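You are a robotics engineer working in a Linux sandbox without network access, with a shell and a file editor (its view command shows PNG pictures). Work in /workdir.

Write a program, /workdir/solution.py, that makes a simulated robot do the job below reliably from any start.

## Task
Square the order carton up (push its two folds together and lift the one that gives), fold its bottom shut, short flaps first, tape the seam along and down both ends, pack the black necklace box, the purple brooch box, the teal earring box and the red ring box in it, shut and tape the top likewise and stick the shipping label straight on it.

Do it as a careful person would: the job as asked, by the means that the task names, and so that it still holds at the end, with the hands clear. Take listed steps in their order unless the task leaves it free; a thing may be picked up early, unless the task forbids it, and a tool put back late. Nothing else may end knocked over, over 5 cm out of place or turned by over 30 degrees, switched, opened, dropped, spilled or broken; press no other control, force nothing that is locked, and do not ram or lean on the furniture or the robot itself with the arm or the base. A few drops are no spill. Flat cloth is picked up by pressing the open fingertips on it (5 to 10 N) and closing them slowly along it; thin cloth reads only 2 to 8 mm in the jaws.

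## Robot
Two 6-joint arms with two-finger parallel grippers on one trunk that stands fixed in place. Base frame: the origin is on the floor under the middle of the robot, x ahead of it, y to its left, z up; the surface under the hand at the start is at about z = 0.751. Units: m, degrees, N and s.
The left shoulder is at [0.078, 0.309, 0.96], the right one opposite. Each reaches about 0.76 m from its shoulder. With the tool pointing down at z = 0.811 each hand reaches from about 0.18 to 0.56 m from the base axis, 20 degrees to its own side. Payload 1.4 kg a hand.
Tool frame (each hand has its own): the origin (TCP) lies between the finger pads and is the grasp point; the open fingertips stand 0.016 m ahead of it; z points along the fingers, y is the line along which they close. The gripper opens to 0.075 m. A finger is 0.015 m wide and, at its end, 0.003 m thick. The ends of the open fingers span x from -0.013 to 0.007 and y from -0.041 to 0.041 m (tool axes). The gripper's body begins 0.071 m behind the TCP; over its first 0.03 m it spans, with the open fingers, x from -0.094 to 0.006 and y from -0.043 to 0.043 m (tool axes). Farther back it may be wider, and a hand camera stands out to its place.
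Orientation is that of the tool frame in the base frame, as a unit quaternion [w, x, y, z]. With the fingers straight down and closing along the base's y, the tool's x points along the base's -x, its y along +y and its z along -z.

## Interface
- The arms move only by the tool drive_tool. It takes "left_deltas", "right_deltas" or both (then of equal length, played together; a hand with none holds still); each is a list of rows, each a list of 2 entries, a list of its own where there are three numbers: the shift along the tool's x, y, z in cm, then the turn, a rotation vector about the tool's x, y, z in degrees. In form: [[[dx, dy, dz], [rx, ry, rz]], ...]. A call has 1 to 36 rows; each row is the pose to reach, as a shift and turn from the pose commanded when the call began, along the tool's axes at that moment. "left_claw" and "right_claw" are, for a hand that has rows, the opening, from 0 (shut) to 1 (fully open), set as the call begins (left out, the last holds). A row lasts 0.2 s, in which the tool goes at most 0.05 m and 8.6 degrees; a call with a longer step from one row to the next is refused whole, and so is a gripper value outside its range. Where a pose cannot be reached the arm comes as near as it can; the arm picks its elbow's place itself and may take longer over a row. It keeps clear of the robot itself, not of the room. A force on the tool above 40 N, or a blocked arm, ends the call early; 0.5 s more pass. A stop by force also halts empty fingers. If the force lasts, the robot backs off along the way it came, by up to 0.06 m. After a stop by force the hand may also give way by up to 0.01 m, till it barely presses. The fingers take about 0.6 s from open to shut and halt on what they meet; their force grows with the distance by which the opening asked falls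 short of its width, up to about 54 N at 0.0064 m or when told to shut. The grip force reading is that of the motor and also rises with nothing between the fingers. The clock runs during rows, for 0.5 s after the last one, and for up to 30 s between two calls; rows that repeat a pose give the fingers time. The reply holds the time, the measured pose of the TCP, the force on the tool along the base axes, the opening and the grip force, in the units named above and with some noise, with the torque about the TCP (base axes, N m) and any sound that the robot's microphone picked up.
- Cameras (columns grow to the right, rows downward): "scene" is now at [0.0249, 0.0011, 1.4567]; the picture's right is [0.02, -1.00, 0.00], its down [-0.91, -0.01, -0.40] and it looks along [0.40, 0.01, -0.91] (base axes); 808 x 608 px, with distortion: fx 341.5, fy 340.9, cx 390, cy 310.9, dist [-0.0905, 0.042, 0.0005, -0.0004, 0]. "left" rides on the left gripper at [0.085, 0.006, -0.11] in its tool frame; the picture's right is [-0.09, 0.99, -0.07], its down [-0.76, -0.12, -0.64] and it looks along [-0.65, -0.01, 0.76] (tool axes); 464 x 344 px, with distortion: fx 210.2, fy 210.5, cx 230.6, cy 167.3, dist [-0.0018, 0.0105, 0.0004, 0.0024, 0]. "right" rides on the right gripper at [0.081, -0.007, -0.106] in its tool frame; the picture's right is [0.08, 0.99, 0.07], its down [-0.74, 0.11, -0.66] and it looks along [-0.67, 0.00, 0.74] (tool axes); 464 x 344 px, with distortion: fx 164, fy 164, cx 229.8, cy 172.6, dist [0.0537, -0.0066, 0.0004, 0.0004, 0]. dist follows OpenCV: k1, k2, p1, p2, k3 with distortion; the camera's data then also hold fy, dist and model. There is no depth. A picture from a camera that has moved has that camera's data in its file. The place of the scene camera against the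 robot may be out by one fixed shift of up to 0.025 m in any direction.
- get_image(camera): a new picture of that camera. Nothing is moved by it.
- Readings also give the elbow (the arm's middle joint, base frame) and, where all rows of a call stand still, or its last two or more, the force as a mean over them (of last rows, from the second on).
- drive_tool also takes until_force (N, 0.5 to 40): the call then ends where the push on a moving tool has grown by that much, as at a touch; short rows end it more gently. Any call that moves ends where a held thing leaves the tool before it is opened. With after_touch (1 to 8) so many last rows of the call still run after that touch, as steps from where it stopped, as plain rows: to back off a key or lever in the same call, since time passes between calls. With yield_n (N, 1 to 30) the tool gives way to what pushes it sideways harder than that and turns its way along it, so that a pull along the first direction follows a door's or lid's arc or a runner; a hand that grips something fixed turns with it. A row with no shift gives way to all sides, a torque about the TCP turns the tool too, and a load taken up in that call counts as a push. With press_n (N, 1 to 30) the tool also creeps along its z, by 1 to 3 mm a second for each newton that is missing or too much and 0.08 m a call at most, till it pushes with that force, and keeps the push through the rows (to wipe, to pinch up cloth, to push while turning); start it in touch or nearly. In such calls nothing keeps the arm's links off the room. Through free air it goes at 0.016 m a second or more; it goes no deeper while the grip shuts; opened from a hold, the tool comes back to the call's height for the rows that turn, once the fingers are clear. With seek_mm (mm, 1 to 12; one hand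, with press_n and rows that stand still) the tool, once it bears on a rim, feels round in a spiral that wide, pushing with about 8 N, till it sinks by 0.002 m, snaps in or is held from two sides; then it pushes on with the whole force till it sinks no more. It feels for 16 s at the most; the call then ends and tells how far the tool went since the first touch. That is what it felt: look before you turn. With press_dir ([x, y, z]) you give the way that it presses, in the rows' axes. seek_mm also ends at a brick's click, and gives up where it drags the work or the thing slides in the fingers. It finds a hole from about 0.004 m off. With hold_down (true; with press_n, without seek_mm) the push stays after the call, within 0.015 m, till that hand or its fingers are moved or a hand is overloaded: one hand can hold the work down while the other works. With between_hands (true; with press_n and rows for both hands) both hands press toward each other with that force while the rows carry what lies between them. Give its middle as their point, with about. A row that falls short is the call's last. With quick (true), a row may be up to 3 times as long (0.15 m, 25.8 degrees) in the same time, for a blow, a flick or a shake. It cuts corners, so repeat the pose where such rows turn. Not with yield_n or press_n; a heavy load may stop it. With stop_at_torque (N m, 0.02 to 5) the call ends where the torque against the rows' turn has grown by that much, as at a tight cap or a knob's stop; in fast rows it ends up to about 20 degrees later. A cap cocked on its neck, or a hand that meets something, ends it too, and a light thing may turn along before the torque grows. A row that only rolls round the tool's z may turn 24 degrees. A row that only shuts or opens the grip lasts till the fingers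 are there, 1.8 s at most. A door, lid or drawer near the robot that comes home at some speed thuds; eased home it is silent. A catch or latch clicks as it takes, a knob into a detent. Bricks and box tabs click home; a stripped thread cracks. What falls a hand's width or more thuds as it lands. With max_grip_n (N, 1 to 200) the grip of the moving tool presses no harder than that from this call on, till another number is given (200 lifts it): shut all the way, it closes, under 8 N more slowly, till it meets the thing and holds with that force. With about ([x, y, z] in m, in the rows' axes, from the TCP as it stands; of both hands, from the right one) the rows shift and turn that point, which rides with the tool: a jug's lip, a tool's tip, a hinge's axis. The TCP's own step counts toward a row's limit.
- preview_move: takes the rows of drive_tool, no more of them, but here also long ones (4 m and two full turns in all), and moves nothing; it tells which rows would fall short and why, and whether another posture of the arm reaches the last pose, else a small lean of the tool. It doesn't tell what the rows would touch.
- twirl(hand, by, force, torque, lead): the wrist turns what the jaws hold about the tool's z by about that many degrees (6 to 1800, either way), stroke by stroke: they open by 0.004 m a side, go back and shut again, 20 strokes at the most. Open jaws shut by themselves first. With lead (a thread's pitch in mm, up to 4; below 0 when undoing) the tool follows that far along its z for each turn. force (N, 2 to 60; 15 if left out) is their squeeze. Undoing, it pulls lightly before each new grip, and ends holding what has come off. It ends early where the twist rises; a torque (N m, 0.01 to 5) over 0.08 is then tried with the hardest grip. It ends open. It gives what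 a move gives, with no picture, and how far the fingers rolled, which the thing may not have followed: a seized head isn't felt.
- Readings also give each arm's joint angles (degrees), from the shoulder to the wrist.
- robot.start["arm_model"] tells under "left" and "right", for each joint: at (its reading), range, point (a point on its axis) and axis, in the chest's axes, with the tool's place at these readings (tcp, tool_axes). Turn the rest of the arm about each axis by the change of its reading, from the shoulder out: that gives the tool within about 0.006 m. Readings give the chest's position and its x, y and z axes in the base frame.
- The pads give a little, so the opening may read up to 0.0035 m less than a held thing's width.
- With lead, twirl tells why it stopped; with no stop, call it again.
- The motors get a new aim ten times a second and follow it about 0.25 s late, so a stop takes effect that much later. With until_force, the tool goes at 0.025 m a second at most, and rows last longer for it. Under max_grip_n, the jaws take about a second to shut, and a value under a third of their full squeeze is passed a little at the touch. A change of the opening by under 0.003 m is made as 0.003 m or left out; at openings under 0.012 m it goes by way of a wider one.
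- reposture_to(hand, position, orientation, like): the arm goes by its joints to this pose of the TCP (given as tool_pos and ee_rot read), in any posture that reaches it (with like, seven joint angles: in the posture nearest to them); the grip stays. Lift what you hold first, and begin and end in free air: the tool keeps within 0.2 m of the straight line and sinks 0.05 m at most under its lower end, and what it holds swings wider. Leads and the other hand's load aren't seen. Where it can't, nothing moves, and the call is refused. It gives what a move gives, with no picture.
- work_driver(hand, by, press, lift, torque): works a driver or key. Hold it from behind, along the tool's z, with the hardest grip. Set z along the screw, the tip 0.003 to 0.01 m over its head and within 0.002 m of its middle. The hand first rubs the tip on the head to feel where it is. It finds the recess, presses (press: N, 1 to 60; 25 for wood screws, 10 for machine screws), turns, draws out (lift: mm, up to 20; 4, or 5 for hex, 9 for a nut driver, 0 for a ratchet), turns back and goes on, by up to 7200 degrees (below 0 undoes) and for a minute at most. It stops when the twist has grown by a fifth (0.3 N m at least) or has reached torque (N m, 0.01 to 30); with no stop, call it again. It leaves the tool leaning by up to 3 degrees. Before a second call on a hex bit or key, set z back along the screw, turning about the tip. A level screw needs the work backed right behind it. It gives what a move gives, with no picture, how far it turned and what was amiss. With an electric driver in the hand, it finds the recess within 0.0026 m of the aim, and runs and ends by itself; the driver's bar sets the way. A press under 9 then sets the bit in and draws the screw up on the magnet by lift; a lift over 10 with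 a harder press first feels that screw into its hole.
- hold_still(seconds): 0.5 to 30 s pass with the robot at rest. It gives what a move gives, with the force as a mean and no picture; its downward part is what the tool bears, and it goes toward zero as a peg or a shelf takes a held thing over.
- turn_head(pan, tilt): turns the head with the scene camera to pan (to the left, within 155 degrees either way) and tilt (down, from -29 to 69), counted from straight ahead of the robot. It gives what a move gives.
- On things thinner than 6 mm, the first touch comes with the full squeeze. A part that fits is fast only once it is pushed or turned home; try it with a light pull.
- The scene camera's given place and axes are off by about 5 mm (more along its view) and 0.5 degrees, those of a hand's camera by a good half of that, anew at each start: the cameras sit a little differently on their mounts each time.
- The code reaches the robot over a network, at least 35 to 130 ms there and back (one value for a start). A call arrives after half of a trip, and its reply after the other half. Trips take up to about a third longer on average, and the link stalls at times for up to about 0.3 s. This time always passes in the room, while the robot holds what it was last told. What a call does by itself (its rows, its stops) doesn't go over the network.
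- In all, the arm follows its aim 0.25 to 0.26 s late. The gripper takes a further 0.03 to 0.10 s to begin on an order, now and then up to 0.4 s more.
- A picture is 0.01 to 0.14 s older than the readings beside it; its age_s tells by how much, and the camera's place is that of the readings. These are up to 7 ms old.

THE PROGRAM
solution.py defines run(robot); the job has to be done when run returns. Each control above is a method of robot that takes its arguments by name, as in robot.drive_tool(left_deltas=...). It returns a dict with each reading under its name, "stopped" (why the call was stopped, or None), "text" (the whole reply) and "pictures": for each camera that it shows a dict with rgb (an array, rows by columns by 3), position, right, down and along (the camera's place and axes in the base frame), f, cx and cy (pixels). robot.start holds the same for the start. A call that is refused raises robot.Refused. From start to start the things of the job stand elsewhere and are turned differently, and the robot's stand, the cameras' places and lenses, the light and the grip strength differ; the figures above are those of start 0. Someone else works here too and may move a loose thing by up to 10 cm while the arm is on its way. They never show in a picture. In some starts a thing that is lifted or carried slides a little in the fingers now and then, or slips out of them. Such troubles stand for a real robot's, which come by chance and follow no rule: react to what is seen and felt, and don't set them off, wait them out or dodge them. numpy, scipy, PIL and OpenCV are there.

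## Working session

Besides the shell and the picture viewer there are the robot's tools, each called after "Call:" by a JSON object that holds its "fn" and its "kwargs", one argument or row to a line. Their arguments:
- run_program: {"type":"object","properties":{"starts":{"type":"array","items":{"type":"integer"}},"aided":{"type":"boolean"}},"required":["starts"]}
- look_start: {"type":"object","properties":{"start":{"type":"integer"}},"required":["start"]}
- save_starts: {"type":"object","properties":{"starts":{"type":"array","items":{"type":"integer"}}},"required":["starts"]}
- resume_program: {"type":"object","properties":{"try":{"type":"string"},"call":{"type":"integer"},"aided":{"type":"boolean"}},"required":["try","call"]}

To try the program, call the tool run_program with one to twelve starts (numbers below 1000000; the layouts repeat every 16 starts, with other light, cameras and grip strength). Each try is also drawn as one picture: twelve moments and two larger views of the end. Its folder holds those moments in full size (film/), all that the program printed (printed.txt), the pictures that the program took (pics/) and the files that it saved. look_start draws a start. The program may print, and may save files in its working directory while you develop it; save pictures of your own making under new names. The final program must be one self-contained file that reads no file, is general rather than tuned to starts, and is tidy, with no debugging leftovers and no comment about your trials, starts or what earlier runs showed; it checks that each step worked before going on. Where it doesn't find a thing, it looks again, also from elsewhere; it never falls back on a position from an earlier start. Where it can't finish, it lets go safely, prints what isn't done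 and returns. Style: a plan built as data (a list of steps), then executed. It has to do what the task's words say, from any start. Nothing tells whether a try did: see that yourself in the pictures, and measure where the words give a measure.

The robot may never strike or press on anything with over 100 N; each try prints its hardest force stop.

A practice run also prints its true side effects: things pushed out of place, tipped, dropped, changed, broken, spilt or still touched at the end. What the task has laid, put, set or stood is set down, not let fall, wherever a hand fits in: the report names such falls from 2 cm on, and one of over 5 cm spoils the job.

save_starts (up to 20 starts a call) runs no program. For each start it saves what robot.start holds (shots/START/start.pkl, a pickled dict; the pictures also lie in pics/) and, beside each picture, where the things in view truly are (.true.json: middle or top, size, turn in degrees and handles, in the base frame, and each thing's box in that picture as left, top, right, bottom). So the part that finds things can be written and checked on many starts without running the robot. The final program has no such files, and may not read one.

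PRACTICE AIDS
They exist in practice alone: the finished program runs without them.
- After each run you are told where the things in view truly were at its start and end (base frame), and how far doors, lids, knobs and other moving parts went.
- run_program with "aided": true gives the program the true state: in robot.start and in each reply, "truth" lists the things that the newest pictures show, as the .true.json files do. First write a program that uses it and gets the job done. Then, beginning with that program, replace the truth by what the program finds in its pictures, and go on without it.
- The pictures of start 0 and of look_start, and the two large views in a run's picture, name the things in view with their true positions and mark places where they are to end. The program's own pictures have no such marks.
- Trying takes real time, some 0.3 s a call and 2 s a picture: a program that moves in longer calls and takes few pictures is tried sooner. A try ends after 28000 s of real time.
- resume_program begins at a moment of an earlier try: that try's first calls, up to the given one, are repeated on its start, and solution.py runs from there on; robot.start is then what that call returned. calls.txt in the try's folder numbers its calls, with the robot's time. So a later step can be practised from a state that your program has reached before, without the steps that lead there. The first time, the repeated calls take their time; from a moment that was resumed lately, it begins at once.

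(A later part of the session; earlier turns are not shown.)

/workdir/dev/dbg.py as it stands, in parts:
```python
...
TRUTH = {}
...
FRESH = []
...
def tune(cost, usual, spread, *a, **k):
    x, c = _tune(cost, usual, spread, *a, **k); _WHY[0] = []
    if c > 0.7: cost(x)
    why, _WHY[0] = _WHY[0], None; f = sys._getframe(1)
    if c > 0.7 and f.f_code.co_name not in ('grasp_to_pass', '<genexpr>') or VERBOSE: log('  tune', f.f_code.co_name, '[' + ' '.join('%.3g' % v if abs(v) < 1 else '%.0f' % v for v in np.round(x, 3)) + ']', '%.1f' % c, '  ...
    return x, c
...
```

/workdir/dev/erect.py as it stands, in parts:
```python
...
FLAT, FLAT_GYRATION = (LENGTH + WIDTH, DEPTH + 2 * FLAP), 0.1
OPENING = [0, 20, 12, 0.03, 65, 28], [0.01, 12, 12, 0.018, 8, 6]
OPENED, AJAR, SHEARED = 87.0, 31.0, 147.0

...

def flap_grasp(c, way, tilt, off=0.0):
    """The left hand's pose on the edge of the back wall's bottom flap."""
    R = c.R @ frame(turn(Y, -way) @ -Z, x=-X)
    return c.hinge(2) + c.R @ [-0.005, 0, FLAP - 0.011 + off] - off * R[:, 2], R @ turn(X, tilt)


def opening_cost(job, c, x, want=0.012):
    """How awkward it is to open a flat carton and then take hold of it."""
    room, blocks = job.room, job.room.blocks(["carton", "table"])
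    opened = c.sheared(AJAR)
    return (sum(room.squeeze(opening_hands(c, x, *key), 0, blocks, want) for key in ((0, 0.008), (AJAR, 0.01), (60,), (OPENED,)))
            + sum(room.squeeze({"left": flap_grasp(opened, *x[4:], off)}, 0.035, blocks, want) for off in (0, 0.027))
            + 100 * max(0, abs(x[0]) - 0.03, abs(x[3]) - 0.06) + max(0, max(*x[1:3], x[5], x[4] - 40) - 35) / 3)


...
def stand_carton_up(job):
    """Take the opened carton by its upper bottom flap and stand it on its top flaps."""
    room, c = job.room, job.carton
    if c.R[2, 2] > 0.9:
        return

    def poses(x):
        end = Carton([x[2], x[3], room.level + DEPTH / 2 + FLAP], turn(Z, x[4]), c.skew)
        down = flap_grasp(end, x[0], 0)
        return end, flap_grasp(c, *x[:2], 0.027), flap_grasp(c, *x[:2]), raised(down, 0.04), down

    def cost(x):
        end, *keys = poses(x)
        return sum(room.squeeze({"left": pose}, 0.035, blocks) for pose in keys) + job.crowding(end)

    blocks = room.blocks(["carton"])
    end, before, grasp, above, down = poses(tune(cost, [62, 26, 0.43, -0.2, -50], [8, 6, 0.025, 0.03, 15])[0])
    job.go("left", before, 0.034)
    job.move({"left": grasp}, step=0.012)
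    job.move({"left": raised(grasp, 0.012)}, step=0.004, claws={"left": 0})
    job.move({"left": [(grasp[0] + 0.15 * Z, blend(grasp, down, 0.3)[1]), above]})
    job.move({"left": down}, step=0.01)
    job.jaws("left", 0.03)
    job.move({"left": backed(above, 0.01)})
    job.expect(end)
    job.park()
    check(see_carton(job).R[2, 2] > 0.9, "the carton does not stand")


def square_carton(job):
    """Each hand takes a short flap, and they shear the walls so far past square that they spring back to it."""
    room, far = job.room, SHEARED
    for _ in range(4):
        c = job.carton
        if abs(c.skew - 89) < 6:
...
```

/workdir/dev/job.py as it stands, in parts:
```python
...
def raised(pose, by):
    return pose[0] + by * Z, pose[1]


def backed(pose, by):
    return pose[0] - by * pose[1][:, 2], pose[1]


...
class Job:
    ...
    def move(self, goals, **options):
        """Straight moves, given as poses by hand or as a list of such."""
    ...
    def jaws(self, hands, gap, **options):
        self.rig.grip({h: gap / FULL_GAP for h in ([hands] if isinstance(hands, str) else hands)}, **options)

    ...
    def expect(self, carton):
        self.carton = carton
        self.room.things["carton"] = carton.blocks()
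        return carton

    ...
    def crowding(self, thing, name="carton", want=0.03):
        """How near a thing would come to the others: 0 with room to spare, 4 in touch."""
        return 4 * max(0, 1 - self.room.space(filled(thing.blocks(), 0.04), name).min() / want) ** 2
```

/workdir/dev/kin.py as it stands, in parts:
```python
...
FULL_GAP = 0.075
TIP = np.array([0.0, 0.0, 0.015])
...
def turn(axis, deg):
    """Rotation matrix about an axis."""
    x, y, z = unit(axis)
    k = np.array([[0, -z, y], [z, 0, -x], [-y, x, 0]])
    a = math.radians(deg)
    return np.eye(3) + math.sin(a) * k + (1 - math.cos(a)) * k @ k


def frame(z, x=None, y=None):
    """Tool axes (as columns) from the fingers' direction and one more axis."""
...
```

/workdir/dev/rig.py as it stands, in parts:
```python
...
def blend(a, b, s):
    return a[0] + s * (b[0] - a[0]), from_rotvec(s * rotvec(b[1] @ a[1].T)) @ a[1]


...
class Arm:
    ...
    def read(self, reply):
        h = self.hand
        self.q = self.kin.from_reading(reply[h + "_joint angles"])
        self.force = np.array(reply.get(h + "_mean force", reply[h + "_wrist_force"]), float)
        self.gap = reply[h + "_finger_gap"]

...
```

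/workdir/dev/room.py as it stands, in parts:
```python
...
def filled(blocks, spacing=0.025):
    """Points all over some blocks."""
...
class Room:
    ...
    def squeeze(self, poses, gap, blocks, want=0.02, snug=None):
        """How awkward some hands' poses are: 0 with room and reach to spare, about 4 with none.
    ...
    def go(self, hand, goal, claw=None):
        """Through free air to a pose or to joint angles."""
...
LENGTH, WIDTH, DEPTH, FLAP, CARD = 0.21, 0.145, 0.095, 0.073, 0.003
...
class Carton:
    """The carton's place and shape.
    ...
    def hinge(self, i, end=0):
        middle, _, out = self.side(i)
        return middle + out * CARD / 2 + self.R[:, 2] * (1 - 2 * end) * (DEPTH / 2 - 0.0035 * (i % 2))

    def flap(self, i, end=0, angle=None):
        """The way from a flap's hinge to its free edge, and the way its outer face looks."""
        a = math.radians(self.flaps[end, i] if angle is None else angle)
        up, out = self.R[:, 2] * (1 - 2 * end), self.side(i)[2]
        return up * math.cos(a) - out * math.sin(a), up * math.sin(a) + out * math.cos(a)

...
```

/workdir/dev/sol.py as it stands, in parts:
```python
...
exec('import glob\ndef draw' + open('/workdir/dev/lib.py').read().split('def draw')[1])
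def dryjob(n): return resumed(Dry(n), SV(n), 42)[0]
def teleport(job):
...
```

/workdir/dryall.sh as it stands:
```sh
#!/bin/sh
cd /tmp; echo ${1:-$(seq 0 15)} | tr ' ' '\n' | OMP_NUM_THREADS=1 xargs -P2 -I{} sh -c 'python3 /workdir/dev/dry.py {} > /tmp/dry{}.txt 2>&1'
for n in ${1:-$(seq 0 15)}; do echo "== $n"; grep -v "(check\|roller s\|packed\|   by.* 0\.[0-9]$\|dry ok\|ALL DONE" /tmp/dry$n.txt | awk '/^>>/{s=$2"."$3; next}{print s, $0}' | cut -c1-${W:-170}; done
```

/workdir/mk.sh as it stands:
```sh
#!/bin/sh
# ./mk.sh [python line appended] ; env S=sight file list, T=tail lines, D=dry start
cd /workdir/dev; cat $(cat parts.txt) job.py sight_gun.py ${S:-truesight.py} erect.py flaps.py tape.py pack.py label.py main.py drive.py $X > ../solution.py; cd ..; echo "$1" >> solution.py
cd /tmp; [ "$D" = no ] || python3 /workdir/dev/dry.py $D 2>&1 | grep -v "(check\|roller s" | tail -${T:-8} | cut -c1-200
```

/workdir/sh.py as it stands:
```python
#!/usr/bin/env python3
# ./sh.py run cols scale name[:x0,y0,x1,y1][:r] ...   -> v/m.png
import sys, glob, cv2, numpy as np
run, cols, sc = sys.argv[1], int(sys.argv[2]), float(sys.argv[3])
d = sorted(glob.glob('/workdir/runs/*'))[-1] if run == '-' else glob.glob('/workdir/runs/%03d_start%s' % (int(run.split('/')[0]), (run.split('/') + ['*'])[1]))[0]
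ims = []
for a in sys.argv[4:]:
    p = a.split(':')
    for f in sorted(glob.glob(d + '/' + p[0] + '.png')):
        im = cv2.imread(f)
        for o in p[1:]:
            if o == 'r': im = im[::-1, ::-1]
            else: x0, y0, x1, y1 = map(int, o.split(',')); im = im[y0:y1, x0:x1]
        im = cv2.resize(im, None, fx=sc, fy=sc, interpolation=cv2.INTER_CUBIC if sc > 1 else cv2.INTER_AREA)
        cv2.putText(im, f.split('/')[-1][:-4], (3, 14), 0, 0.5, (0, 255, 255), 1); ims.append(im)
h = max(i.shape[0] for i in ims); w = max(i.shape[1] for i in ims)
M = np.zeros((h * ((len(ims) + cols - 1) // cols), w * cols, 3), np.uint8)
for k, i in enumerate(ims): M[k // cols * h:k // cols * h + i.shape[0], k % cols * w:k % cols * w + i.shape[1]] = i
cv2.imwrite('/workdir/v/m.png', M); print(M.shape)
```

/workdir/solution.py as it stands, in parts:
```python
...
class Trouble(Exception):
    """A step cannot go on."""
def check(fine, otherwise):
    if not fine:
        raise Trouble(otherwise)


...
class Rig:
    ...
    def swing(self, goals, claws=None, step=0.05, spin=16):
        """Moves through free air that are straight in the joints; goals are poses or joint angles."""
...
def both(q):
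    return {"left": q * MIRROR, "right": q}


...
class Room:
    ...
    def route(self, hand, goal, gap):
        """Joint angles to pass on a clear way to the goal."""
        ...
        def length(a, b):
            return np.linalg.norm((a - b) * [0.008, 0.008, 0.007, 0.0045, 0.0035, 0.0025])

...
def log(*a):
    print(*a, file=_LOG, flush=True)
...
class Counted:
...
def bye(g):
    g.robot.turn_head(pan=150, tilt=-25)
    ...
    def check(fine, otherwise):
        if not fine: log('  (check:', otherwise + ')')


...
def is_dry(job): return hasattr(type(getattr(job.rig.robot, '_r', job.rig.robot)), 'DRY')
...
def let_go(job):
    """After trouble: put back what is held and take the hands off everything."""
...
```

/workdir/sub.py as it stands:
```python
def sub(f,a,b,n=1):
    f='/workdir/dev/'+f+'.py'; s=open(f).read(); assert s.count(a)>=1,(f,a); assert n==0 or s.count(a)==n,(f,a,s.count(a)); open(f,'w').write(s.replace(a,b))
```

```bash
cd /workdir && python3 - <<'E'
from sub import sub
import re
s=open('dev/erect.py').read()
a=s.index('def flap_grasp'); b=s.index('def opening_cost')
s=s[:a]+'''def flap_grasp(c, x, gap=0.0, off=0.0):
    """The left hand's pose with its lower finger under the edge of the back wall's bottom flap."""
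    way, tilt, pitch, aside = np.minimum(x, [66, 32, 22, 0])
    R = c.R @ turn(X, -pitch) @ frame(turn(Y, -way) @ -Z, x=-X) @ turn(X, tilt)
    bite = 0.02 / math.cos(math.radians(way))
    return c.hinge(2) + c.R @ [max(aside, -0.07), 0, FLAP + off] - R @ [0.007, -gap / 2, TIP[2] - bite], R


'''+s[b:]
a=s.index('    def poses(x):\n        end = Carton'); b=s.index('    job.expect(end)')
s=s[:a]+'''    def poses(x):
        end = Carton([x[4], x[5], room.level + DEPTH / 2 + FLAP], turn(Z, x[6]), c.skew)
        shut, flush, down = flap_grasp(c, x[:4]), *(flap_grasp(m, x[:4] * [1, 0, 0, 1]) for m in (c, end))
        load = (filled(c.blocks(), 0.3) - flush[0]) @ flush[1]

        def clear(pose, R, by):
            return raised(pose, max(0, room.level + by - pose[0][2] - (load @ R[2]).min()))

        shutting = {gap: clear(flap_grasp(c, x[:4], gap), blend(shut, flush, gap / 0.036)[1], 0) for gap in (0.024, 0.012, 0)}
        return end, shutting, [clear(pose, pose[1], 0.04) for pose in (blend(shut, down, s) for s in (0.15, 0.4, 0.7, 1))] + [down]

    def cost(x):
        end, shutting, way = poses(x)
        keys = [flap_grasp(c, x[:4], FLAP_GAP, off) for off in (0.03, 0)] + [shutting[0]] + way
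        return sum(room.squeeze({"left": pose}, FLAP_GAP, blocks, 0.015) for pose in keys) + job.crowding(end)

    blocks = room.blocks(["carton"])
    x, _ = tune(cost, [*OPENING[0][4:], 0.43, -0.2, -50], [*OPENING[1][4:], 0.025, 0.03, 15], 6, 20)
    end, shutting, way = poses(x)
    job.go("left", flap_grasp(c, x[:4], FLAP_GAP, 0.03), FLAP_GAP)
    job.move({"left": flap_grasp(c, x[:4], FLAP_GAP)}, step=0.01)
    for gap, pose in shutting.items():
        job.move({"left": pose}, step=0.01, claws={"left": gap / FULL_GAP})
    job.move({"left": way[:-1]})
    job.move({"left": way[-1]}, step=0.01)
    job.jaws("left", 0.03)
    job.move({"left": backed(way[-2], 0.01)})
'''+s[b:]
open('dev/erect.py','w').write(s)
sub('erect','OPENING = [0, 20, 12, 0.03, 65, 28], [0.01, 12, 12, 0.018, 8, 6]','OPENING = [0, 20, 12, 0.02, 56, 22, 7, -0.055], [0.01, 12, 12, 0.02, 8, 6, 7, 0.012]')
sub('erect','OPENED, AJAR, SHEARED = 87.0, 31.0, 147.0','OPENED, AJAR, SHEARED, FLAP_GAP = 87.0, 30.0, 147.0, 0.042')
sub('erect','flap_grasp(opened, *x[4:], off)}, 0.035, blocks, want) for off in (0, 0.027))','flap_grasp(opened, x[4:], FLAP_GAP, off)}, FLAP_GAP, blocks, want) for off in (0, 0.03))')
sub('erect','max(0, max(*x[1:3], x[5], x[4] - 40) - 35) / 3','max(0, max(x[1:3]) - 35) / 3')
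sub('sol','def dryjob(n): return','def dryjob(n): TRUTH.clear(); FRESH.clear(); return')
E
D=no ./mk.sh "UNTIL=(3,0)"; ./dryall.sh | grep -v "tune opening_place" | cut -c1-130 | awk '/tune opening_plan/{last=$0; if(!seen){print; seen=1}; next} /^==/{seen=0} {print}'
```

```text
== 0
1.0   tune opening_plan [0.004 25 -7 0.026 61 33 16 -0.068] 19.3 5:l>robot-14
1.0    goal [   0.366   -0.258 -121.535] [  0.478  -0.222 -74.034]
1.0    push right [ 2.    -0.075  0.045] [15.809  0.222 17.094] 1 -> [   0.382   -0.217 -102.284]
1.0    push right [1.   0.   0.03] [ 0.779 -0.464 58.197] 1 -> [   0.412   -0.223 -102.284]
1.0    push right [ 1.    -0.075  0.064] [ -7.704  -0.667 -38.525] 1 -> [  0.476  -0.221 -74.782]
== 1
1.0   tune opening_plan [0.001 35 26 -0.037 72 37 20 -0.038] 39.4 0:r>gun8 4:l>robot5 5:l>robot-25
1.0    goal [  0.392  -0.266 -89.418] [  0.464  -0.242 -72.388]
1.0    push right [2.    0.025 0.042] [12.8   -2.396  8.627] 1 -> [  0.394  -0.223 -95.485]
1.0    push right [ 1.    -0.025  0.042] [ 0.779 -0.464 58.197] 1 -> [  0.436  -0.225 -89.418]
== 2
1.0   tune opening_plan [0.001 17 23 0.07 66 42 29 -0.078] 3606.3 0:lm-37,rm-45 1:lm-37,rm-38 2:lm-36,rm5 3:lm-34 4:lm-208 5:lm-24
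1.0    goal [  0.469  -0.28  -13.94 ] [  0.454  -0.331 -86.734]
1.0    push right [3.    0.05  0.056] [ 17.479   4.984 -28.742] 1 -> [  0.448  -0.332 -29.983]
1.0    push right [2.    0.05  0.056] [24.422 -1.033 -3.729] 1 -> [  0.403  -0.297 -46.025]
1.0    push right [0.   0.1  0.05] [11.449 13.431  3.929] 1 -> [  0.428  -0.341 -74.673]
1.0    push right [1.    0.075 0.029] [ -1.765  -1.082 -34.439] 1 -> [  0.457  -0.336 -87.049]
1.0    WATCH r>teal 1@1455 r>feede9@1454
1.1    WATCH r>gun-4@1482
2.1   tune square_carton [54 34 0.368 -0.197 -148 57 32 0.396 -0.246 -91 60 54 -0.007 0.018] 8.7 0:arms15 2:arms16
== 3
== 4
1.0   tune opening_plan [-0.037 36 42 0.03 64 18 20 -0.044] 3.7 0:r>gun8
1.0    goal [  0.48   -0.263 -84.356] [   0.41    -0.283 -119.245]
1.0    push right [2.    0.05  0.036] [25.862  2.665 25.216] 1 -> [  0.48   -0.227 -94.67 ]
1.0    push right [3.    0.1   0.035] [20.435 -3.483  5.334] 1 -> [   0.446   -0.218 -114.723]
1.0    push right [0.    0.025 0.066] [ 19.449   6.387 -14.032] 1 -> [   0.414   -0.275 -124.16 ]
1.0    WATCH r>gun0@1454
2.1   tune square_carton [40 17 0.379 -0.171 -138 52 29 0.397 -0.243 -94 56 18 -0.007 0.01] 0.8 0:rm8
== 5
1.0   tune opening_plan [-0.017 29 34 0.035 62 6 7 -0.082] 42.0 0:r>gun-2 4:lm-7 5:lm-7
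1.0    goal [  0.491  -0.333 -74.909] [  0.438  -0.319 -98.964]
1.0    push right [2.    0.075 0.012] [18.419 -2.877 27.968] 1 -> [  0.488  -0.322 -79.86 ]
1.0    push right [3.    0.075 0.045] [28.374 -1.276  9.841] 1 -> [  0.443  -0.322 -99.111]
1.0    WATCH r>gun3@1454
2.1   tune square_carton [40 38 0.402 -0.212 -144 83 30 0.435 -0.246 -102 58 21 0.003 0.018] 3.4 
== 6
== 7
== 8
1.0   tune opening_plan [0.015 41 4 0.019 16 12 -17 -0.069] 29.8 4:lm-1 5:lm-4
1.0    goal [   0.335   -0.231 -109.248] [   0.409   -0.23  -123.433]
1.0    push right [2.    0.025 0.094] [ 0.779 -0.464 58.197] 1 -> [   0.376   -0.147 -122.73 ]
1.0    push right [1.   0.   0.07] [ 0.779 -0.464 58.197] 1 -> [   0.435   -0.185 -122.73 ]
1.0    push right [0.    0.    0.045] [ 17.508   6.568 -15.064] 1 -> [   0.41    -0.222 -122.73 ]
2.0 TROUBLE stand_carton_up the left arm finds no clear way [1525, 1198] job.go("left", flap_grasp(c, x[:4], FLAP_GAP, 0.03), FLAP
== 9
== 10
1.0   tune opening_plan [-0.043 43 38 0.062 56 30 27 -0.05] 8.6 0:l>label4 1:l>label3 2:l>label6
1.0    goal [   0.501   -0.299 -111.62 ] [  0.457  -0.287 -90.342]
1.0    push right [ 3.    -0.025  0.066] [24.819 -0.242 16.035] 1 -> [   0.438   -0.28  -102.183]
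== 11
1.0   tune opening_plan [-0 41 11 0.076 51 19 12 -0.018] 49.6 0:l>teal -7 1:l>teal -7 2:l>teal -9 3:l>purpl-2 4:lm1 5:lm1
1.0    goal [   0.478   -0.131 -134.999] [   0.444   -0.2   -114.569]
1.0    push left [ 0.   -0.05  0.08] [27.564  3.8    3.036] 1 -> [   0.434   -0.198 -112.081]
== 12
== 13
1.0   tune opening_plan [-0.004 28 6 0.044 52 20 21 -0.055] 0.7 1:l>feede8
== 14
== 15
2.1   tune square_carton [45 20 0.404 -0.199 -148 73 37 0.41 -0.254 -89 61 14 -0.005 0.006] 0.9 2:arms13
```

```bash
cd /workdir && python3 - <<'E'
from sub import sub
sub('room','''    def route(self, hand, goal, gap):
        """Joint angles to pass on a clear way to the goal."""''','''    def route(self, hand, goal, gap, want=0.03):
        """Joint angles to pass on a clear way to the goal; where no wide way is found, on a narrow one."""''')
sub('room','min(0.03, *(c + 0.1 * length(q, e) for e, c in ends))','min(want, *(c + 3 * want * length(q, e) for e, c in ends))')
sub('room','range(0 if found else 1500)','range(0 if found else 600)')
sub('room','''        if not found:
            raise Trouble(f"the {hand} arm finds no clear way")
''','''        if not found:
            check(want > 0.01, f"the {hand} arm finds no clear way")
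            return self.route(hand, goal, gap, 0.005)
''')
sub('drive','''    bye(job.rig)''','''    if not is_dry(job):
        log('>> end'); let_go(job); job.rig.swing(both(np.array([-100., -20, 60, 0, 0, 0])))
    bye(job.rig)''')
E
D=8 ./mk.sh "UNTIL=(3,4)"; sed -n '1484p' solution.py
```

```text
   by left 0 1 [63.764 -0.003  1.085] 0.0
>> 2 3 check_square
>> 3 0 place_carton
>> 3 1 fold_short_flaps
  tune fold_short_flaps [27 41 -71 2 -10 -8 0.004] 1.7 2:rsnug8@137 3:rsnug6@137
>> 3 2 trap_short_flaps
>> 3 3 fold_long_flaps
dry ok: 107 calls, 190 s
    lift([start], 0.005, 0, 6, NONE, rest=1)
```

Call:
{"fn": "run_program", "kwargs": {
  "starts": [3,6,5,1,2,8,11,0],
  "aided": true
}}

```text
start 3: the program ran to its end; ended at 74 s after 67 calls; force stops 1, the hardest at 40 N; side effects: none; picture: runs/063_start3/film.png
truly, at the start (base frame, m): order carton middle [0.466, -0.13, 0.746], turned -87.0 degrees; black necklace box middle [0.392, 0.201, 0.759], turned -120.0 degrees; order carton inside top [0.424, -0.132, 0.82], turned -87.0 degrees; purple brooch box middle [0.351, 0.082, 0.761], turned -90.0 degrees; teal earring box middle [0.457, 0.096, 0.76], turned -101.0 degrees; red ring box middle [0.498, 0.204, 0.765], turned -83.0 degrees; shipping label middle [0.595, 0.101, 0.82], turned -95.0 degrees; order carton left bottom flap middle [0.384, -0.101, 0.752], turned to 0.0 degrees (shut 90.0, open 0.0); order carton front bottom flap middle [0.382, -0.133, 0.746], turned to 0.0 degrees (shut 90.0, open 0.0); order carton left wall middle [0.465, -0.097, 0.752], turned to 2.0 degrees (shut 90.0, open 0.0); order carton back bottom flap middle [0.389, -0.278, 0.755], turned to 0.0 degrees (shut 90.0, open 0.0);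 order carton back wall middle [0.473, -0.274, 0.755], turned to 178.0 degrees (shut 90.0, open 0.0); order carton left top flap middle [0.545, -0.093, 0.752], turned to 0.0 degrees (shut 90.0, open 0.0); order carton front top flap middle [0.55, -0.126, 0.746], turned to 0.0 degrees (shut 90.0, open 0.0); order carton back top flap middle [0.557, -0.271, 0.755], turned to 0.0 degrees (shut 90.0, open 0.0); label feeder middle [0.621, 0.098, 0.782], turned -95.0 degrees
truly, at the end (base frame, m): order carton middle [0.454, -0.15, 0.747], turned -93.0 degrees; black necklace box middle [0.392, 0.201, 0.759], turned -120.0 degrees; teal earring box middle [0.457, 0.096, 0.76], turned -101.0 degrees; red ring box middle [0.498, 0.204, 0.765], turned -83.0 degrees; shipping label middle [0.595, 0.101, 0.82], turned -95.0 degrees
truly, parts that move: order carton left bottom flap turns from 90 (shut) to 0 (open) degrees: 0 at the start, 0 to 0 on the way, -0 at the end; order carton front bottom flap turns from 90 (shut) to 0 (open) degrees: 0 at the start, 0 to 0.3 on the way, 0.3 at the end; order carton left wall turns from 90 (shut) to 0 (open) degrees: 2 at the start, 2 to 73.6 on the way, 23.1 at the end; order carton back bottom flap turns from 90 (shut) to 0 (open) degrees: 0 at the start, 0 to 0 on the way, 0 at the end; order carton back wall turns from 90 (shut) to 0 (open) degrees: 178 at the start, 106.4 to 178 on the way, 156.9 at the end; order carton left top flap turns from 90 (shut) to 0 (open) degrees: 0 at the start, 0 to 0 on the way, 0 at the end; order carton front top flap turns from 90 (shut) to 0 (open) degrees: 0 at the start, 0 to 0.4 on the way, 0.3 at the end; order carton back top flap turns from 90 (shut) to 0 (open) degrees: 0 at the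 start, 0 to 0.1 on the way, 0.1 at the end
TROUBLE open_carton a move was stopped (stopped in row 7 (left hand): the force on the tool passed its limit at 40 N (the readings are from after the stop); the commanded pose is now the measured one)

start 6: the program ran to its end; ended at 79 s after 67 calls; force stops 1, the hardest at 44 N; side effects: none; picture: runs/063_start6/film.png
truly, at the start (base frame, m): black necklace box middle [0.434, 0.191, 0.77], turned -97.0 degrees; order carton inside top [0.443, -0.186, 0.831], turned -92.0 degrees; purple brooch box middle [0.436, 0.056, 0.772], turned -122.0 degrees; teal earring box middle [0.528, 0.078, 0.771], turned -124.0 degrees; red ring box middle [0.557, 0.179, 0.776], turned -98.0 degrees; shipping label middle [0.682, 0.063, 0.831], turned -100.0 degrees; order carton front bottom flap middle [0.401, -0.185, 0.757], turned to 0.0 degrees (shut 90.0, open 0.0); order carton left bottom flap middle [0.406, -0.152, 0.763], turned to 0.0 degrees (shut 90.0, open 0.0); order carton back bottom flap middle [0.396, -0.33, 0.766], turned to 0.0 degrees (shut 90.0, open 0.0); order carton left wall middle [0.487, -0.155, 0.763], turned to 2.0 degrees (shut 90.0, open 0.0); order carton back wall middle [0.48, -0.333, 0.766], turned to 178.0 degrees (shut 90.0, open 0.0); order carton left top flap middle [0.567, -0.158, 0.763], turned to 0.0 degrees (shut 90.0, open 0.0); order carton front top flap middle [0.57, -0.191, 0.757], turned to 0.0 degrees (shut 90.0, open 0.0); order carton back top flap middle [0.564, -0.336, 0.766], turned to 0.0 degrees (shut 90.0, open 0.0); red tape gun middle [0.511, -0.512, 0.785], turned 21.0 degrees; flower brooch middle [0.667, 0.463, 0.76], turned 175.0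 degrees
truly, at the end (base frame, m): order carton middle [0.488, -0.194, 0.757], turned -99.0 degrees; black necklace box middle [0.434, 0.191, 0.77], turned -97.0 degrees; purple brooch box middle [0.436, 0.056, 0.772], turned -122.0 degrees; teal earring box middle [0.528, 0.078, 0.771], turned -124.0 degrees; red ring box middle [0.557, 0.179, 0.776], turned -98.0 degrees; shipping label middle [0.682, 0.063, 0.831], turned -100.0 degrees
truly, parts that move: order carton front bottom flap turns from 90 (shut) to 0 (open) degrees: 0 at the start, 0 to 0.1 on the way, 0.1 at the end; order carton left bottom flap turns from 90 (shut) to 0 (open) degrees: 0 at the start, 0 to 0 on the way, 0 at the end; order carton back bottom flap turns from 90 (shut) to 0 (open) degrees: 0 at the start, 0 to 0 on the way, 0 at the end; order carton left wall turns from 90 (shut) to 0 (open) degrees: 2 at the start, 2 to 76.1 on the way, 23.7 at the end; order carton back wall turns from 90 (shut) to 0 (open) degrees: 178 at the start, 103.9 to 178 on the way, 156.3 at the end; order carton left top flap turns from 90 (shut) to 0 (open) degrees: 0 at the start, 0 to 0 on the way, -0 at the end; order carton front top flap turns from 90 (shut) to 0 (open) degrees: 0 at the start, 0 to 0.7 on the way, 0.7 at the end; order carton back top flap turns from 90 (shut) to 0 (open) degrees: 0 at the start, 0 to 0 on the way, 0 at the end
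TROUBLE open_carton a move was stopped (stopped in row 7 (left hand): the force on the tool passed its limit at 44 N (the readings are from after the stop); the commanded pose is now the measured one)

start 5: the program ran to its end; ended at 246 s after 139 calls; force stops 0; side effects: none; picture: runs/063_start5/film.png
truly, at the start (base frame, m): order carton middle [0.475, -0.264, 0.758], turned -75.0 degrees; black necklace box middle [0.454, 0.093, 0.771], turned 178.0 degrees; order carton inside top [0.435, -0.275, 0.832], turned -75.0 degrees; purple brooch box middle [0.391, -0.053, 0.773], turned -123.0 degrees; teal earring box middle [0.516, -0.046, 0.772], turned -81.0 degrees; red ring box middle [0.558, 0.049, 0.777], turned -83.0 degrees; shipping label middle [0.644, -0.043, 0.832], turned -112.0 degrees; order carton left bottom flap middle [0.389, -0.253, 0.764], turned to 0.0 degrees (shut 90.0, open 0.0); order carton front bottom flap middle [0.394, -0.286, 0.758], turned to 0.0 degrees (shut 90.0, open 0.0); order carton left wall middle [0.467, -0.232, 0.764], turned to 2.0 degrees (shut 90.0, open 0.0); order carton back bottom flap middle [0.432, -0.426, 0.767], turned to 0.0 degrees (shut 90.0, open 0.0); order carton left top flap middle [0.545, -0.211, 0.764], turned to 0.0 degrees (shut 90.0, open 0.0); order carton front top flap middle [0.557, -0.242, 0.758], turned to 0.0 degrees (shut 90.0, open 0.0); order carton back wall middle [0.513, -0.404, 0.767], turned to 178.0 degrees (shut 90.0, open 0.0); order carton back top flap middle [0.594, -0.382, 0.767], turned to 0.0 degrees (shut 90.0, open 0.0); flower brooch middle [0.652, 0.35, 0.761], turned 176.0 degrees
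truly, at the end (base frame, m): black necklace box middle [0.454, 0.093, 0.771], turned 178.0 degrees; teal earring box middle [0.515, -0.042, 0.772], turned -85.0 degrees; red ring box middle [0.558, 0.049, 0.777], turned -83.0 degrees; shipping label middle [0.644, -0.043, 0.832], turned -112.0 degrees
truly, parts that move: order carton left bottom flap turns from 90 (shut) to 0 (open) degrees: 0 at the start, -0.2 to 4.1 on the way, 3.4 at the end; order carton front bottom flap turns from 90 (shut) to 0 (open) degrees: 0 at the start, -2.7 to 0.4 on the way, -1 at the end; order carton left wall turns from 90 (shut) to 0 (open) degrees: 2 at the start, 2 to 87.6 on the way, 48 at the end; order carton back bottom flap turns from 90 (shut) to 0 (open) degrees: 0 at the start, -2.5 to 1 on the way, 0.9 at the end; order carton left top flap turns from 90 (shut) to 0 (open) degrees: 0 at the start, 0 to 0.1 on the way, 0.1 at the end; order carton front top flap turns from 90 (shut) to 0 (open) degrees: 0 at the start, -0.5 to 2 on the way, -0.2 at the end; order carton back wall turns from 90 (shut) to 0 (open) degrees: 178 at the start, 92.4 to 178 on the way, 132 at the end; order carton back top flap turns from 90 (shut) to 0 (open) degrees: 0 at the start, -0.7 to 1.4 on the way, 0.6 at the end
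TROUBLE fold_short_flaps a short flap has not stayed down

start 1: the program ran to its end; ended at 106 s after 77 calls; force stops 1, the hardest at 40 N; side effects: none; picture: runs/063_start1/film.png
truly, at the start (base frame, m): black necklace box middle [0.345, 0.16, 0.76], turned -179.0 degrees; order carton inside top [0.353, -0.194, 0.822], turned -89.0 degrees; purple brooch box middle [0.308, 0.044, 0.762], turned -125.0 degrees; teal earring box middle [0.43, 0.061, 0.761], turned -117.0 degrees; red ring box middle [0.457, 0.141, 0.766], turned -132.0 degrees; shipping label middle [0.533, 0.03, 0.822], turned -90.0 degrees; order carton left bottom flap middle [0.314, -0.162, 0.754], turned to 0.0 degrees (shut 90.0, open 0.0); order carton left wall middle [0.395, -0.161, 0.754], turned to 2.0 degrees (shut 90.0, open 0.0); order carton front bottom flap middle [0.311, -0.195, 0.748], turned to 0.0 degrees (shut 90.0, open 0.0); order carton left top flap middle [0.475, -0.16, 0.754], turned to 0.0 degrees (shut 90.0, open 0.0); order carton front top flap middle [0.479, -0.193, 0.748], turned to 0.0 degrees (shut 90.0, open 0.0); order carton back bottom flap middle [0.313, -0.34, 0.756], turned to 0.0 degrees (shut 90.0, open 0.0); order carton back wall middle [0.397, -0.339, 0.756], turned to 178.0 degrees (shut 90.0, open 0.0); order carton back top flap middle [0.481, -0.337, 0.756], turned to 0.0 degrees (shut 90.0, open 0.0); flower brooch middle [0.569, 0.436, 0.751], turned 174.0 degrees; label feeder middle [0.559, 0.03, 0.784], turned -90.0 degrees
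truly, at the end (base frame, m): teal earring box middle [0.43, 0.061, 0.761], turned -117.0 degrees; red ring box middle [0.457, 0.141, 0.766], turned -132.0 degrees; shipping label middle [0.533, 0.03, 0.822], turned -90.0 degrees
truly, parts that move: order carton left bottom flap turns from 90 (shut) to 0 (open) degrees: 0 at the start, 0 to 0 on the way, 0 at the end; order carton left wall turns from 90 (shut) to 0 (open) degrees: 2 at the start, 2 to 67.9 on the way, 20.5 at the end; order carton front bottom flap turns from 90 (shut) to 0 (open) degrees: 0 at the start, 0 to 0.1 on the way, 0.1 at the end; order carton left top flap turns from 90 (shut) to 0 (open) degrees: 0 at the start, 0 to 2.7 on the way, 0.7 at the end; order carton front top flap turns from 90 (shut) to 0 (open) degrees: 0 at the start, 0 to 0.6 on the way, 0.5 at the end; order carton back bottom flap turns from 90 (shut) to 0 (open) degrees: 0 at the start, 0 to 0.5 on the way, 0.5 at the end; order carton back wall turns from 90 (shut) to 0 (open) degrees: 178 at the start, 112.1 to 178 on the way, 159.5 at the end; order carton back top flap turns from 90 (shut) to 0 (open) degrees: 0 at the start, 0 to 0 on the way, -0 at the end
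TROUBLE open_carton a move was stopped (stopped in row 7 (left hand): the force on the tool passed its limit at 40 N (the readings are from after the stop); the commanded pose is now the measured one)

start 2: the program ran to its end; ended at 175 s after 106 calls; force stops 0; side effects: none; picture: runs/063_start2/film.png
truly, at the start (base frame, m): order carton middle [0.402, -0.263, 0.756], turned -14.0 degrees; black necklace box middle [0.342, 0.07, 0.769], turned -110.0 degrees; order carton inside top [0.392, -0.304, 0.83], turned -14.0 degrees; purple brooch box middle [0.332, -0.029, 0.771], turned 73.0 degrees; teal earring box middle [0.425, -0.071, 0.77], turned -86.0 degrees; red ring box middle [0.472, 0.055, 0.775], turned -76.0 degrees; shipping label middle [0.575, -0.05, 0.83], turned -101.0 degrees; order carton left wall middle [0.37, -0.255, 0.762], turned to 2.0 degrees (shut 90.0, open 0.0); order carton left bottom flap middle [0.351, -0.333, 0.762], turned to 0.0 degrees (shut 90.0, open 0.0); order carton front bottom flap middle [0.381, -0.345, 0.756], turned to 0.0 degrees (shut 90.0, open 0.0); order carton left top flap middle [0.389, -0.177, 0.762], turned to 0.0 degrees (shut 90.0, open 0.0); order carton front top flap middle [0.422, -0.181, 0.756], turned to 0.0 degrees (shut 90.0, open 0.0); order carton back wall middle [0.542, -0.298, 0.765], turned to 178.0 degrees (shut 90.0, open 0.0); flower brooch middle [0.557, 0.351, 0.76], turned 176.0 degrees; order carton back bottom flap middle [0.522, -0.379, 0.765], turned to 0.0 degrees (shut 90.0, open 0.0); order carton back top flap middle [0.562, -0.216, 0.765], turned to 0.0 degrees (shut 90.0, open 0.0)
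truly, at the end (base frame, m): red ring box middle [0.472, 0.055, 0.775], turned -76.0 degrees; shipping label middle [0.575, -0.05, 0.83], turned -101.0 degrees
truly, parts that move: order carton left wall turns from 90 (shut) to 0 (open) degrees: 2 at the start, 2 to 79.2 on the way, 25.8 at the end; order carton left bottom flap turns from 90 (shut) to 0 (open) degrees: 0 at the start, 0 to 0.4 on the way, 0.4 at the end; order carton front bottom flap turns from 90 (shut) to 0 (open) degrees: 0 at the start, 0 to 0.2 on the way, 0.2 at the end; order carton left top flap turns from 90 (shut) to 0 (open) degrees: 0 at the start, 0 to 0.4 on the way, 0.4 at the end; order carton front top flap turns from 90 (shut) to 0 (open) degrees: 0 at the start, 0 to 0.6 on the way, 0.6 at the end; order carton back wall turns from 90 (shut) to 0 (open) degrees: 178 at the start, 100.8 to 178 on the way, 154.2 at the end; order carton back bottom flap turns from 90 (shut) to 0 (open) degrees: 0 at the start, -0.6 to 0.5 on the way, -0.6 at the end; order carton back top flap turns from 90 (shut) to 0 (open) degrees: 0 at the start, 0 to 0.5 on the way, 0.5 at the end
TROUBLE stand_carton_up the carton does not stand

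start 8: the program ran to its end; ended at 156 s after 96 calls; force stops 0; side effects: none; picture: runs/063_start8/film.png
truly, at the start (base frame, m): order carton middle [0.362, -0.164, 0.757], turned -109.0 degrees; black necklace box middle [0.324, 0.234, 0.769], turned 12.0 degrees; order carton inside top [0.322, -0.15, 0.831], turned -109.0 degrees; purple brooch box middle [0.278, 0.08, 0.771], turned -103.0 degrees; teal earring box middle [0.394, 0.107, 0.77], turned -87.0 degrees; red ring box middle [0.402, 0.187, 0.775], turned -79.0 degrees; shipping label middle [0.527, 0.104, 0.83], turned -89.0 degrees; order carton front bottom flap middle [0.283, -0.136, 0.757], turned to 0.0 degrees (shut 90.0, open 0.0); order carton left bottom flap middle [0.297, -0.106, 0.763], turned to 0.0 degrees (shut 90.0, open 0.0); order carton left wall middle [0.373, -0.133, 0.763], turned to 2.0 degrees (shut 90.0, open 0.0); order carton back bottom flap middle [0.235, -0.273, 0.765], turned to 0.0 degrees (shut 90.0, open 0.0); order carton back wall middle [0.314, -0.3, 0.765], turned to 178.0 degrees (shut 90.0, open 0.0); flower brooch middle [0.481, 0.504, 0.76], turned -178.0 degrees; order carton left top flap middle [0.449, -0.159, 0.763], turned to 0.0 degrees (shut 90.0, open 0.0); order carton front top flap middle [0.442, -0.191, 0.757], turned to 0.0 degrees (shut 90.0, open 0.0); order slip middle [0.487, 0.38, 0.755], turned -99.0 degrees
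truly, at the end (base frame, m): teal earring box middle [0.394, 0.107, 0.77], turned -87.0 degrees; red ring box middle [0.402, 0.187, 0.775], turned -79.0 degrees; shipping label middle [0.527, 0.104, 0.83], turned -89.0 degrees
truly, parts that move: order carton front bottom flap turns from 90 (shut) to 0 (open) degrees: 0 at the start, 0 to 0.4 on the way, 0.4 at the end; order carton left bottom flap turns from 90 (shut) to 0 (open) degrees: 0 at the start, 0 to 0 on the way, 0 at the end; order carton left wall turns from 90 (shut) to 0 (open) degrees: 2 at the start, 2 to 78.1 on the way, 22.3 at the end; order carton back bottom flap turns from 90 (shut) to 0 (open) degrees: 0 at the start, -0.5 to 0.5 on the way, -0.5 at the end; order carton back wall turns from 90 (shut) to 0 (open) degrees: 178 at the start, 101.9 to 178 on the way, 157.7 at the end; order carton left top flap turns from 90 (shut) to 0 (open) degrees: 0 at the start, 0 to 0 on the way, 0 at the end; order carton front top flap turns from 90 (shut) to 0 (open) degrees: 0 at the start, 0 to 0.4 on the way, 0.4 at the end; order carton back top flap turns from 90 (shut) to 0 (open) degrees: 0 at the start, 0 to 0 on the way, 0 at the end
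TROUBLE stand_carton_up the carton does not stand

start 11: the program ran to its end; ended at 170 s after 104 calls; force stops 0; side effects: none; picture: runs/063_start11/film.png
truly, at the start (base frame, m): black necklace box middle [0.503, 0.251, 0.767], turned 124.0 degrees; order carton inside top [0.503, -0.051, 0.829], turned -135.0 degrees; purple brooch box middle [0.437, 0.13, 0.769], turned 19.0 degrees; teal earring box middle [0.532, 0.101, 0.768], turned -110.0 degrees; red ring box middle [0.6, 0.167, 0.773], turned -106.0 degrees; shipping label middle [0.689, 0.094, 0.828], turned -95.0 degrees; order carton back bottom flap middle [0.371, -0.123, 0.763], turned to 0.0 degrees (shut 90.0, open 0.0); order carton right bottom flap middle [0.35, -0.149, 0.757], turned to -0.0 degrees (shut 90.0, open 0.0); order carton back wall middle [0.431, -0.183, 0.763], turned to 178.0 degrees (shut 90.0, open 0.0); order carton front bottom flap middle [0.474, -0.021, 0.755], turned to 0.0 degrees (shut 90.0, open 0.0); order carton back top flap middle [0.49, -0.242, 0.763], turned to 0.0 degrees (shut 90.0, open 0.0); order carton left bottom flap middle [0.499, 0.0, 0.761], turned to 0.0 degrees (shut 90.0, open 0.0); order carton left wall middle [0.556, -0.057, 0.761], turned to 2.0 degrees (shut 90.0, open 0.0); order carton front top flap middle [0.593, -0.14, 0.755], turned to 0.0 degrees (shut 90.0, open 0.0); order carton left top flap middle [0.613, -0.115, 0.761], turned to 0.0 degrees (shut 90.0, open 0.0)
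truly, at the end (base frame, m): black necklace box middle [0.503, 0.251, 0.767], turned 124.0 degrees; purple brooch box middle [0.437, 0.13, 0.769], turned 19.0 degrees; teal earring box middle [0.532, 0.101, 0.768], turned -110.0 degrees; red ring box middle [0.6, 0.167, 0.773], turned -106.0 degrees; shipping label middle [0.689, 0.094, 0.828], turned -95.0 degrees
truly, parts that move: order carton back bottom flap turns from 90 (shut) to 0 (open) degrees: 0 at the start, -3.4 to 1.1 on the way, -1.4 at the end; order carton right bottom flap turns from 90 (shut) to 0 (open) degrees: -0 at the start, -0.2 to 0.6 on the way, 0 at the end; order carton back wall turns from 90 (shut) to 0 (open) degrees: 178 at the start, 88.6 to 178 on the way, 101.1 at the end; order carton front bottom flap turns from 90 (shut) to 0 (open) degrees: 0 at the start, -0.8 to 0 on the way, -0.2 at the end; order carton back top flap turns from 90 (shut) to 0 (open) degrees: 0 at the start, -0.3 to 0.4 on the way, 0.4 at the end; order carton left bottom flap turns from 90 (shut) to 0 (open) degrees: 0 at the start, -1.3 to 0.4 on the way, -1.3 at the end; order carton left wall turns from 90 (shut) to 0 (open) degrees: 2 at the start, 2 to 91.4 on the way, 78.9 at the end; order carton front top flap turns from 90 (shut) to 0 (open) degrees: 0 at the start, -1 to 1.7 on the way, -0.1 at the end
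TROUBLE check_square the carton is not square

start 0: the program ran to its end; ended at 176 s after 111 calls; force stops 0; side effects: none; picture: runs/063_start0/film.png
truly, at the start (base frame, m): black necklace box middle [0.35, 0.165, 0.765], turned 89.0 degrees; order carton inside top [0.371, -0.175, 0.827], turned -122.0 degrees; purple brooch box middle [0.334, 0.034, 0.767], turned 172.0 degrees; teal earring box middle [0.469, 0.064, 0.766], turned -102.0 degrees; red ring box middle [0.47, 0.169, 0.771], turned -96.0 degrees; shipping label middle [0.589, 0.061, 0.826], turned -97.0 degrees; order carton front bottom flap middle [0.335, -0.153, 0.753], turned to 0.0 degrees (shut 90.0, open 0.0); order carton back bottom flap middle [0.259, -0.276, 0.761], turned to 0.0 degrees (shut 90.0, open 0.0); order carton left bottom flap middle [0.355, -0.127, 0.759], turned to 0.0 degrees (shut 90.0, open 0.0); order carton back wall middle [0.331, -0.321, 0.761], turned to 178.0 degrees (shut 90.0, open 0.0); order carton left wall middle [0.424, -0.169, 0.759], turned to 2.0 degrees (shut 90.0, open 0.0); order carton front top flap middle [0.479, -0.241, 0.753], turned to 0.0 degrees (shut 90.0, open 0.0); order carton left top flap middle [0.493, -0.212, 0.759], turned to 0.0 degrees (shut 90.0, open 0.0); order carton back top flap middle [0.403, -0.365, 0.761], turned to 0.0 degrees (shut 90.0, open 0.0); red tape gun middle [0.433, -0.507, 0.78], turned 7.0 degrees; order slip middle [0.59, 0.346, 0.752], turned -51.0 degrees
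truly, at the end (base frame, m): teal earring box middle [0.469, 0.064, 0.766], turned -102.0 degrees; red ring box middle [0.47, 0.169, 0.771], turned -96.0 degrees; shipping label middle [0.589, 0.061, 0.826], turned -97.0 degrees
truly, parts that move: order carton front bottom flap turns from 90 (shut) to 0 (open) degrees: 0 at the start, 0 to 0.7 on the way, 0.7 at the end; order carton back bottom flap turns from 90 (shut) to 0 (open) degrees: 0 at the start, -0.5 to 0.5 on the way, -0.5 at the end; order carton left bottom flap turns from 90 (shut) to 0 (open) degrees: 0 at the start, 0 to 0.4 on the way, 0.4 at the end; order carton back wall turns from 90 (shut) to 0 (open) degrees: 178 at the start, 97.8 to 178 on the way, 153.7 at the end; order carton left wall turns from 90 (shut) to 0 (open) degrees: 2 at the start, 2 to 82.2 on the way, 26.3 at the end; order carton front top flap turns from 90 (shut) to 0 (open) degrees: 0 at the start, 0 to 0.5 on the way, 0.5 at the end; order carton left top flap turns from 90 (shut) to 0 (open) degrees: 0 at the start, 0 to 0 on the way, 0 at the end; order carton back top flap turns from 90 (shut) to 0 (open) degrees: 0 at the start, 0 to 0.1 on the way, 0.1 at the end
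TROUBLE stand_carton_up the carton does not stand
```

```bash
cd /workdir && ./lg 63/3 "1 1" 16 150 | tail -5; echo; ./lg 63/0 "1 1" 32 150 | tail -21 | grep -v "^PIC"; echo;  ./lg 63/8 "2 0" 8 150; ./sh.py 63/3 2 1.6 '05[6-8]s:200,60,620,400' 'film/*1[01]*'; ls runs/063_start3/film
```

```text
#51 t=49 l[447 -5 758] e[-6 1 1] f[3 -8 -6] g0.0 r[479 -357 806] e[3 4 1] f[-1 7 0] g0.0 lw=21
#52 t=50 l[448 -5 758] e[-6 2 1] f[3 -6 -3] g0.0 r[477 -340 842] e[2 -3 0] f[-1 5 1] g0.0 C[0.466,-0.114,0.747] y-87 t0 lw=37
#53 t=52 l[448 -5 759] e[-6 2 -6] f[0 -2 1] g0.0 r[478 -322 861] e[4 -5 3] f[-1 4 -1] g0.0 lw=47
#54 t=54 l[451 -7 758] e[-4 21 -4] f[6 -11 -5] g0.0 r[476 -276 897] e[5 -22 5] f[-3 5 8] g0.0 stops so far: 1, the hardest at 40 N / stopped in row 7 
#55 t=54 l[452 -6 759] e[1 1 0] f[0 0 -1] g0.0 stops so far: 1, the hardest at 40 N

#80 t=119 l[447 -35 766] e[-8 0 2] f[4 -15 -8] g0.0 r[505 -387 793] e[0 6 4] f[-2 16 -1] g0.0 lw=13
#81 t=121 l[448 -34 766] e[-7 0 2] f[3 -8 -5] g0.0 r[506 -382 812] e[1 4 2] f[-1 7 -1] g0.0 lw=21
#82 t=122 l[448 -34 766] e[-7 0 2] f[3 -5 -3] g0.0 r[505 -365 847] e[4 -4 -1] f[-1 5 0] g0.0 lw=37
#83 t=124 l[448 -33 767] e[-6 2 -5] f[1 -3 0] g0.0 r[502 -346 866] e[3 -4 2] f[-1 4 -1] g0.0 lw=47
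#84 t=126 l[452 -32 765] e[-4 12 -4] f[4 -8 -6] g0.0 r[491 -269 906] e[2 -3 8] f[0 2 -4] g0.0 lw=82
#85 t=131 l[453 -32 768] e[-1 3 -3] f[0 0 0] g0.0 r[503 -376 830] e[0 -1 0] f[0 0 0] g0.0 lw=28
#86 t=132 l[453 -25 810] e[0 0 -1] f[-1 1 2] g0.0 r[503 -385 867] e[-2 0 -3] f[0 0 2] g0.0
#87 t=136 l[322 423 1018] e[1 0 -1] f[0 0 1] g0.0
#88 t=138 r[261 -510 1019] e[1 0 -1] f[0 0 1] g0.0 kw=152
 carton [ 0.461 -0.206 0.787] -83.0 up -0.00 28.19999999999999 [0. 0. 0.1 0.4] [0.1 0. 0.1 0. ]
>> 2 0 stand_carton_up
#90 t=144 l[325 -260 830] e[-2 0 0] f[1 -2 -1] g42.3
#91 t=145 l[357 -256 829] e[0 0 -1] f[1 -1 -1] g42.3
#92 t=146 l[354 -252 846] e[1 1 -4] f[-1 2 1] g24.3 C[0.461,-0.144,0.756] y-83 t2 lw=30
#93 t=148 l[351 -251 877] e[1 1 -1] f[-1 1 0] g12.3 C[0.465,-0.146,0.753] y-82 t0 fbf=1 lw=26
#94 t=149 l[349 -249 901] e[1 1 -3] f[-1 2 1] g0.0
#95 t=152 l[464 -184 1019] e[0 0 -2] f[0 0 0] g0.0
#96 t=154 l[464 -184 983] e[0 -1 2] f[1 -1 -1] g0.0
#97 t=154 l[464 -184 978] e[0 0 -3] f[1 0 0] g30.0
#98 t=156 l[460 -177 1026] e[2 1 -1] f[-1 1 1] g30.0

>> 2 0 stand_carton_up
#75 t=124 l[272 -159 830] e[1 2 -1] f[1 -3 -1] g42.3
#76 t=125 l[297 -175 830] e[1 2 -1] f[1 -3 -2] g42.3
#77 t=126 l[295 -171 838] e[-1 2 -5] f[0 0 0] g24.4 C[0.449,-0.154,0.759] y-123 t1 lw=28
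#78 t=127 l[294 -170 864] e[-1 1 -4] f[0 1 1] g12.4 C[0.449,-0.156,0.769] y-123 t6
#79 t=128 l[293 -167 887] e[-1 1 -3] f[0 1 0] g0.0 C[0.455,-0.161,0.757] y-121 t0 lw=22
#80 t=132 l[459 -199 1024] e[0 0 -1] f[0 0 0] g0.0
#81 t=134 l[460 -199 988] e[1 0 2] f[1 -1 -1] g0.0
(1280, 2048, 3)
00_0s.png
01_5s.png
02_17s.png
03_23s.png
04_32s.png
05_39s.png
06_44s.png
07_50s.png
08_55s.png
09_61s.png
10_74s.png
11_74s.png
```

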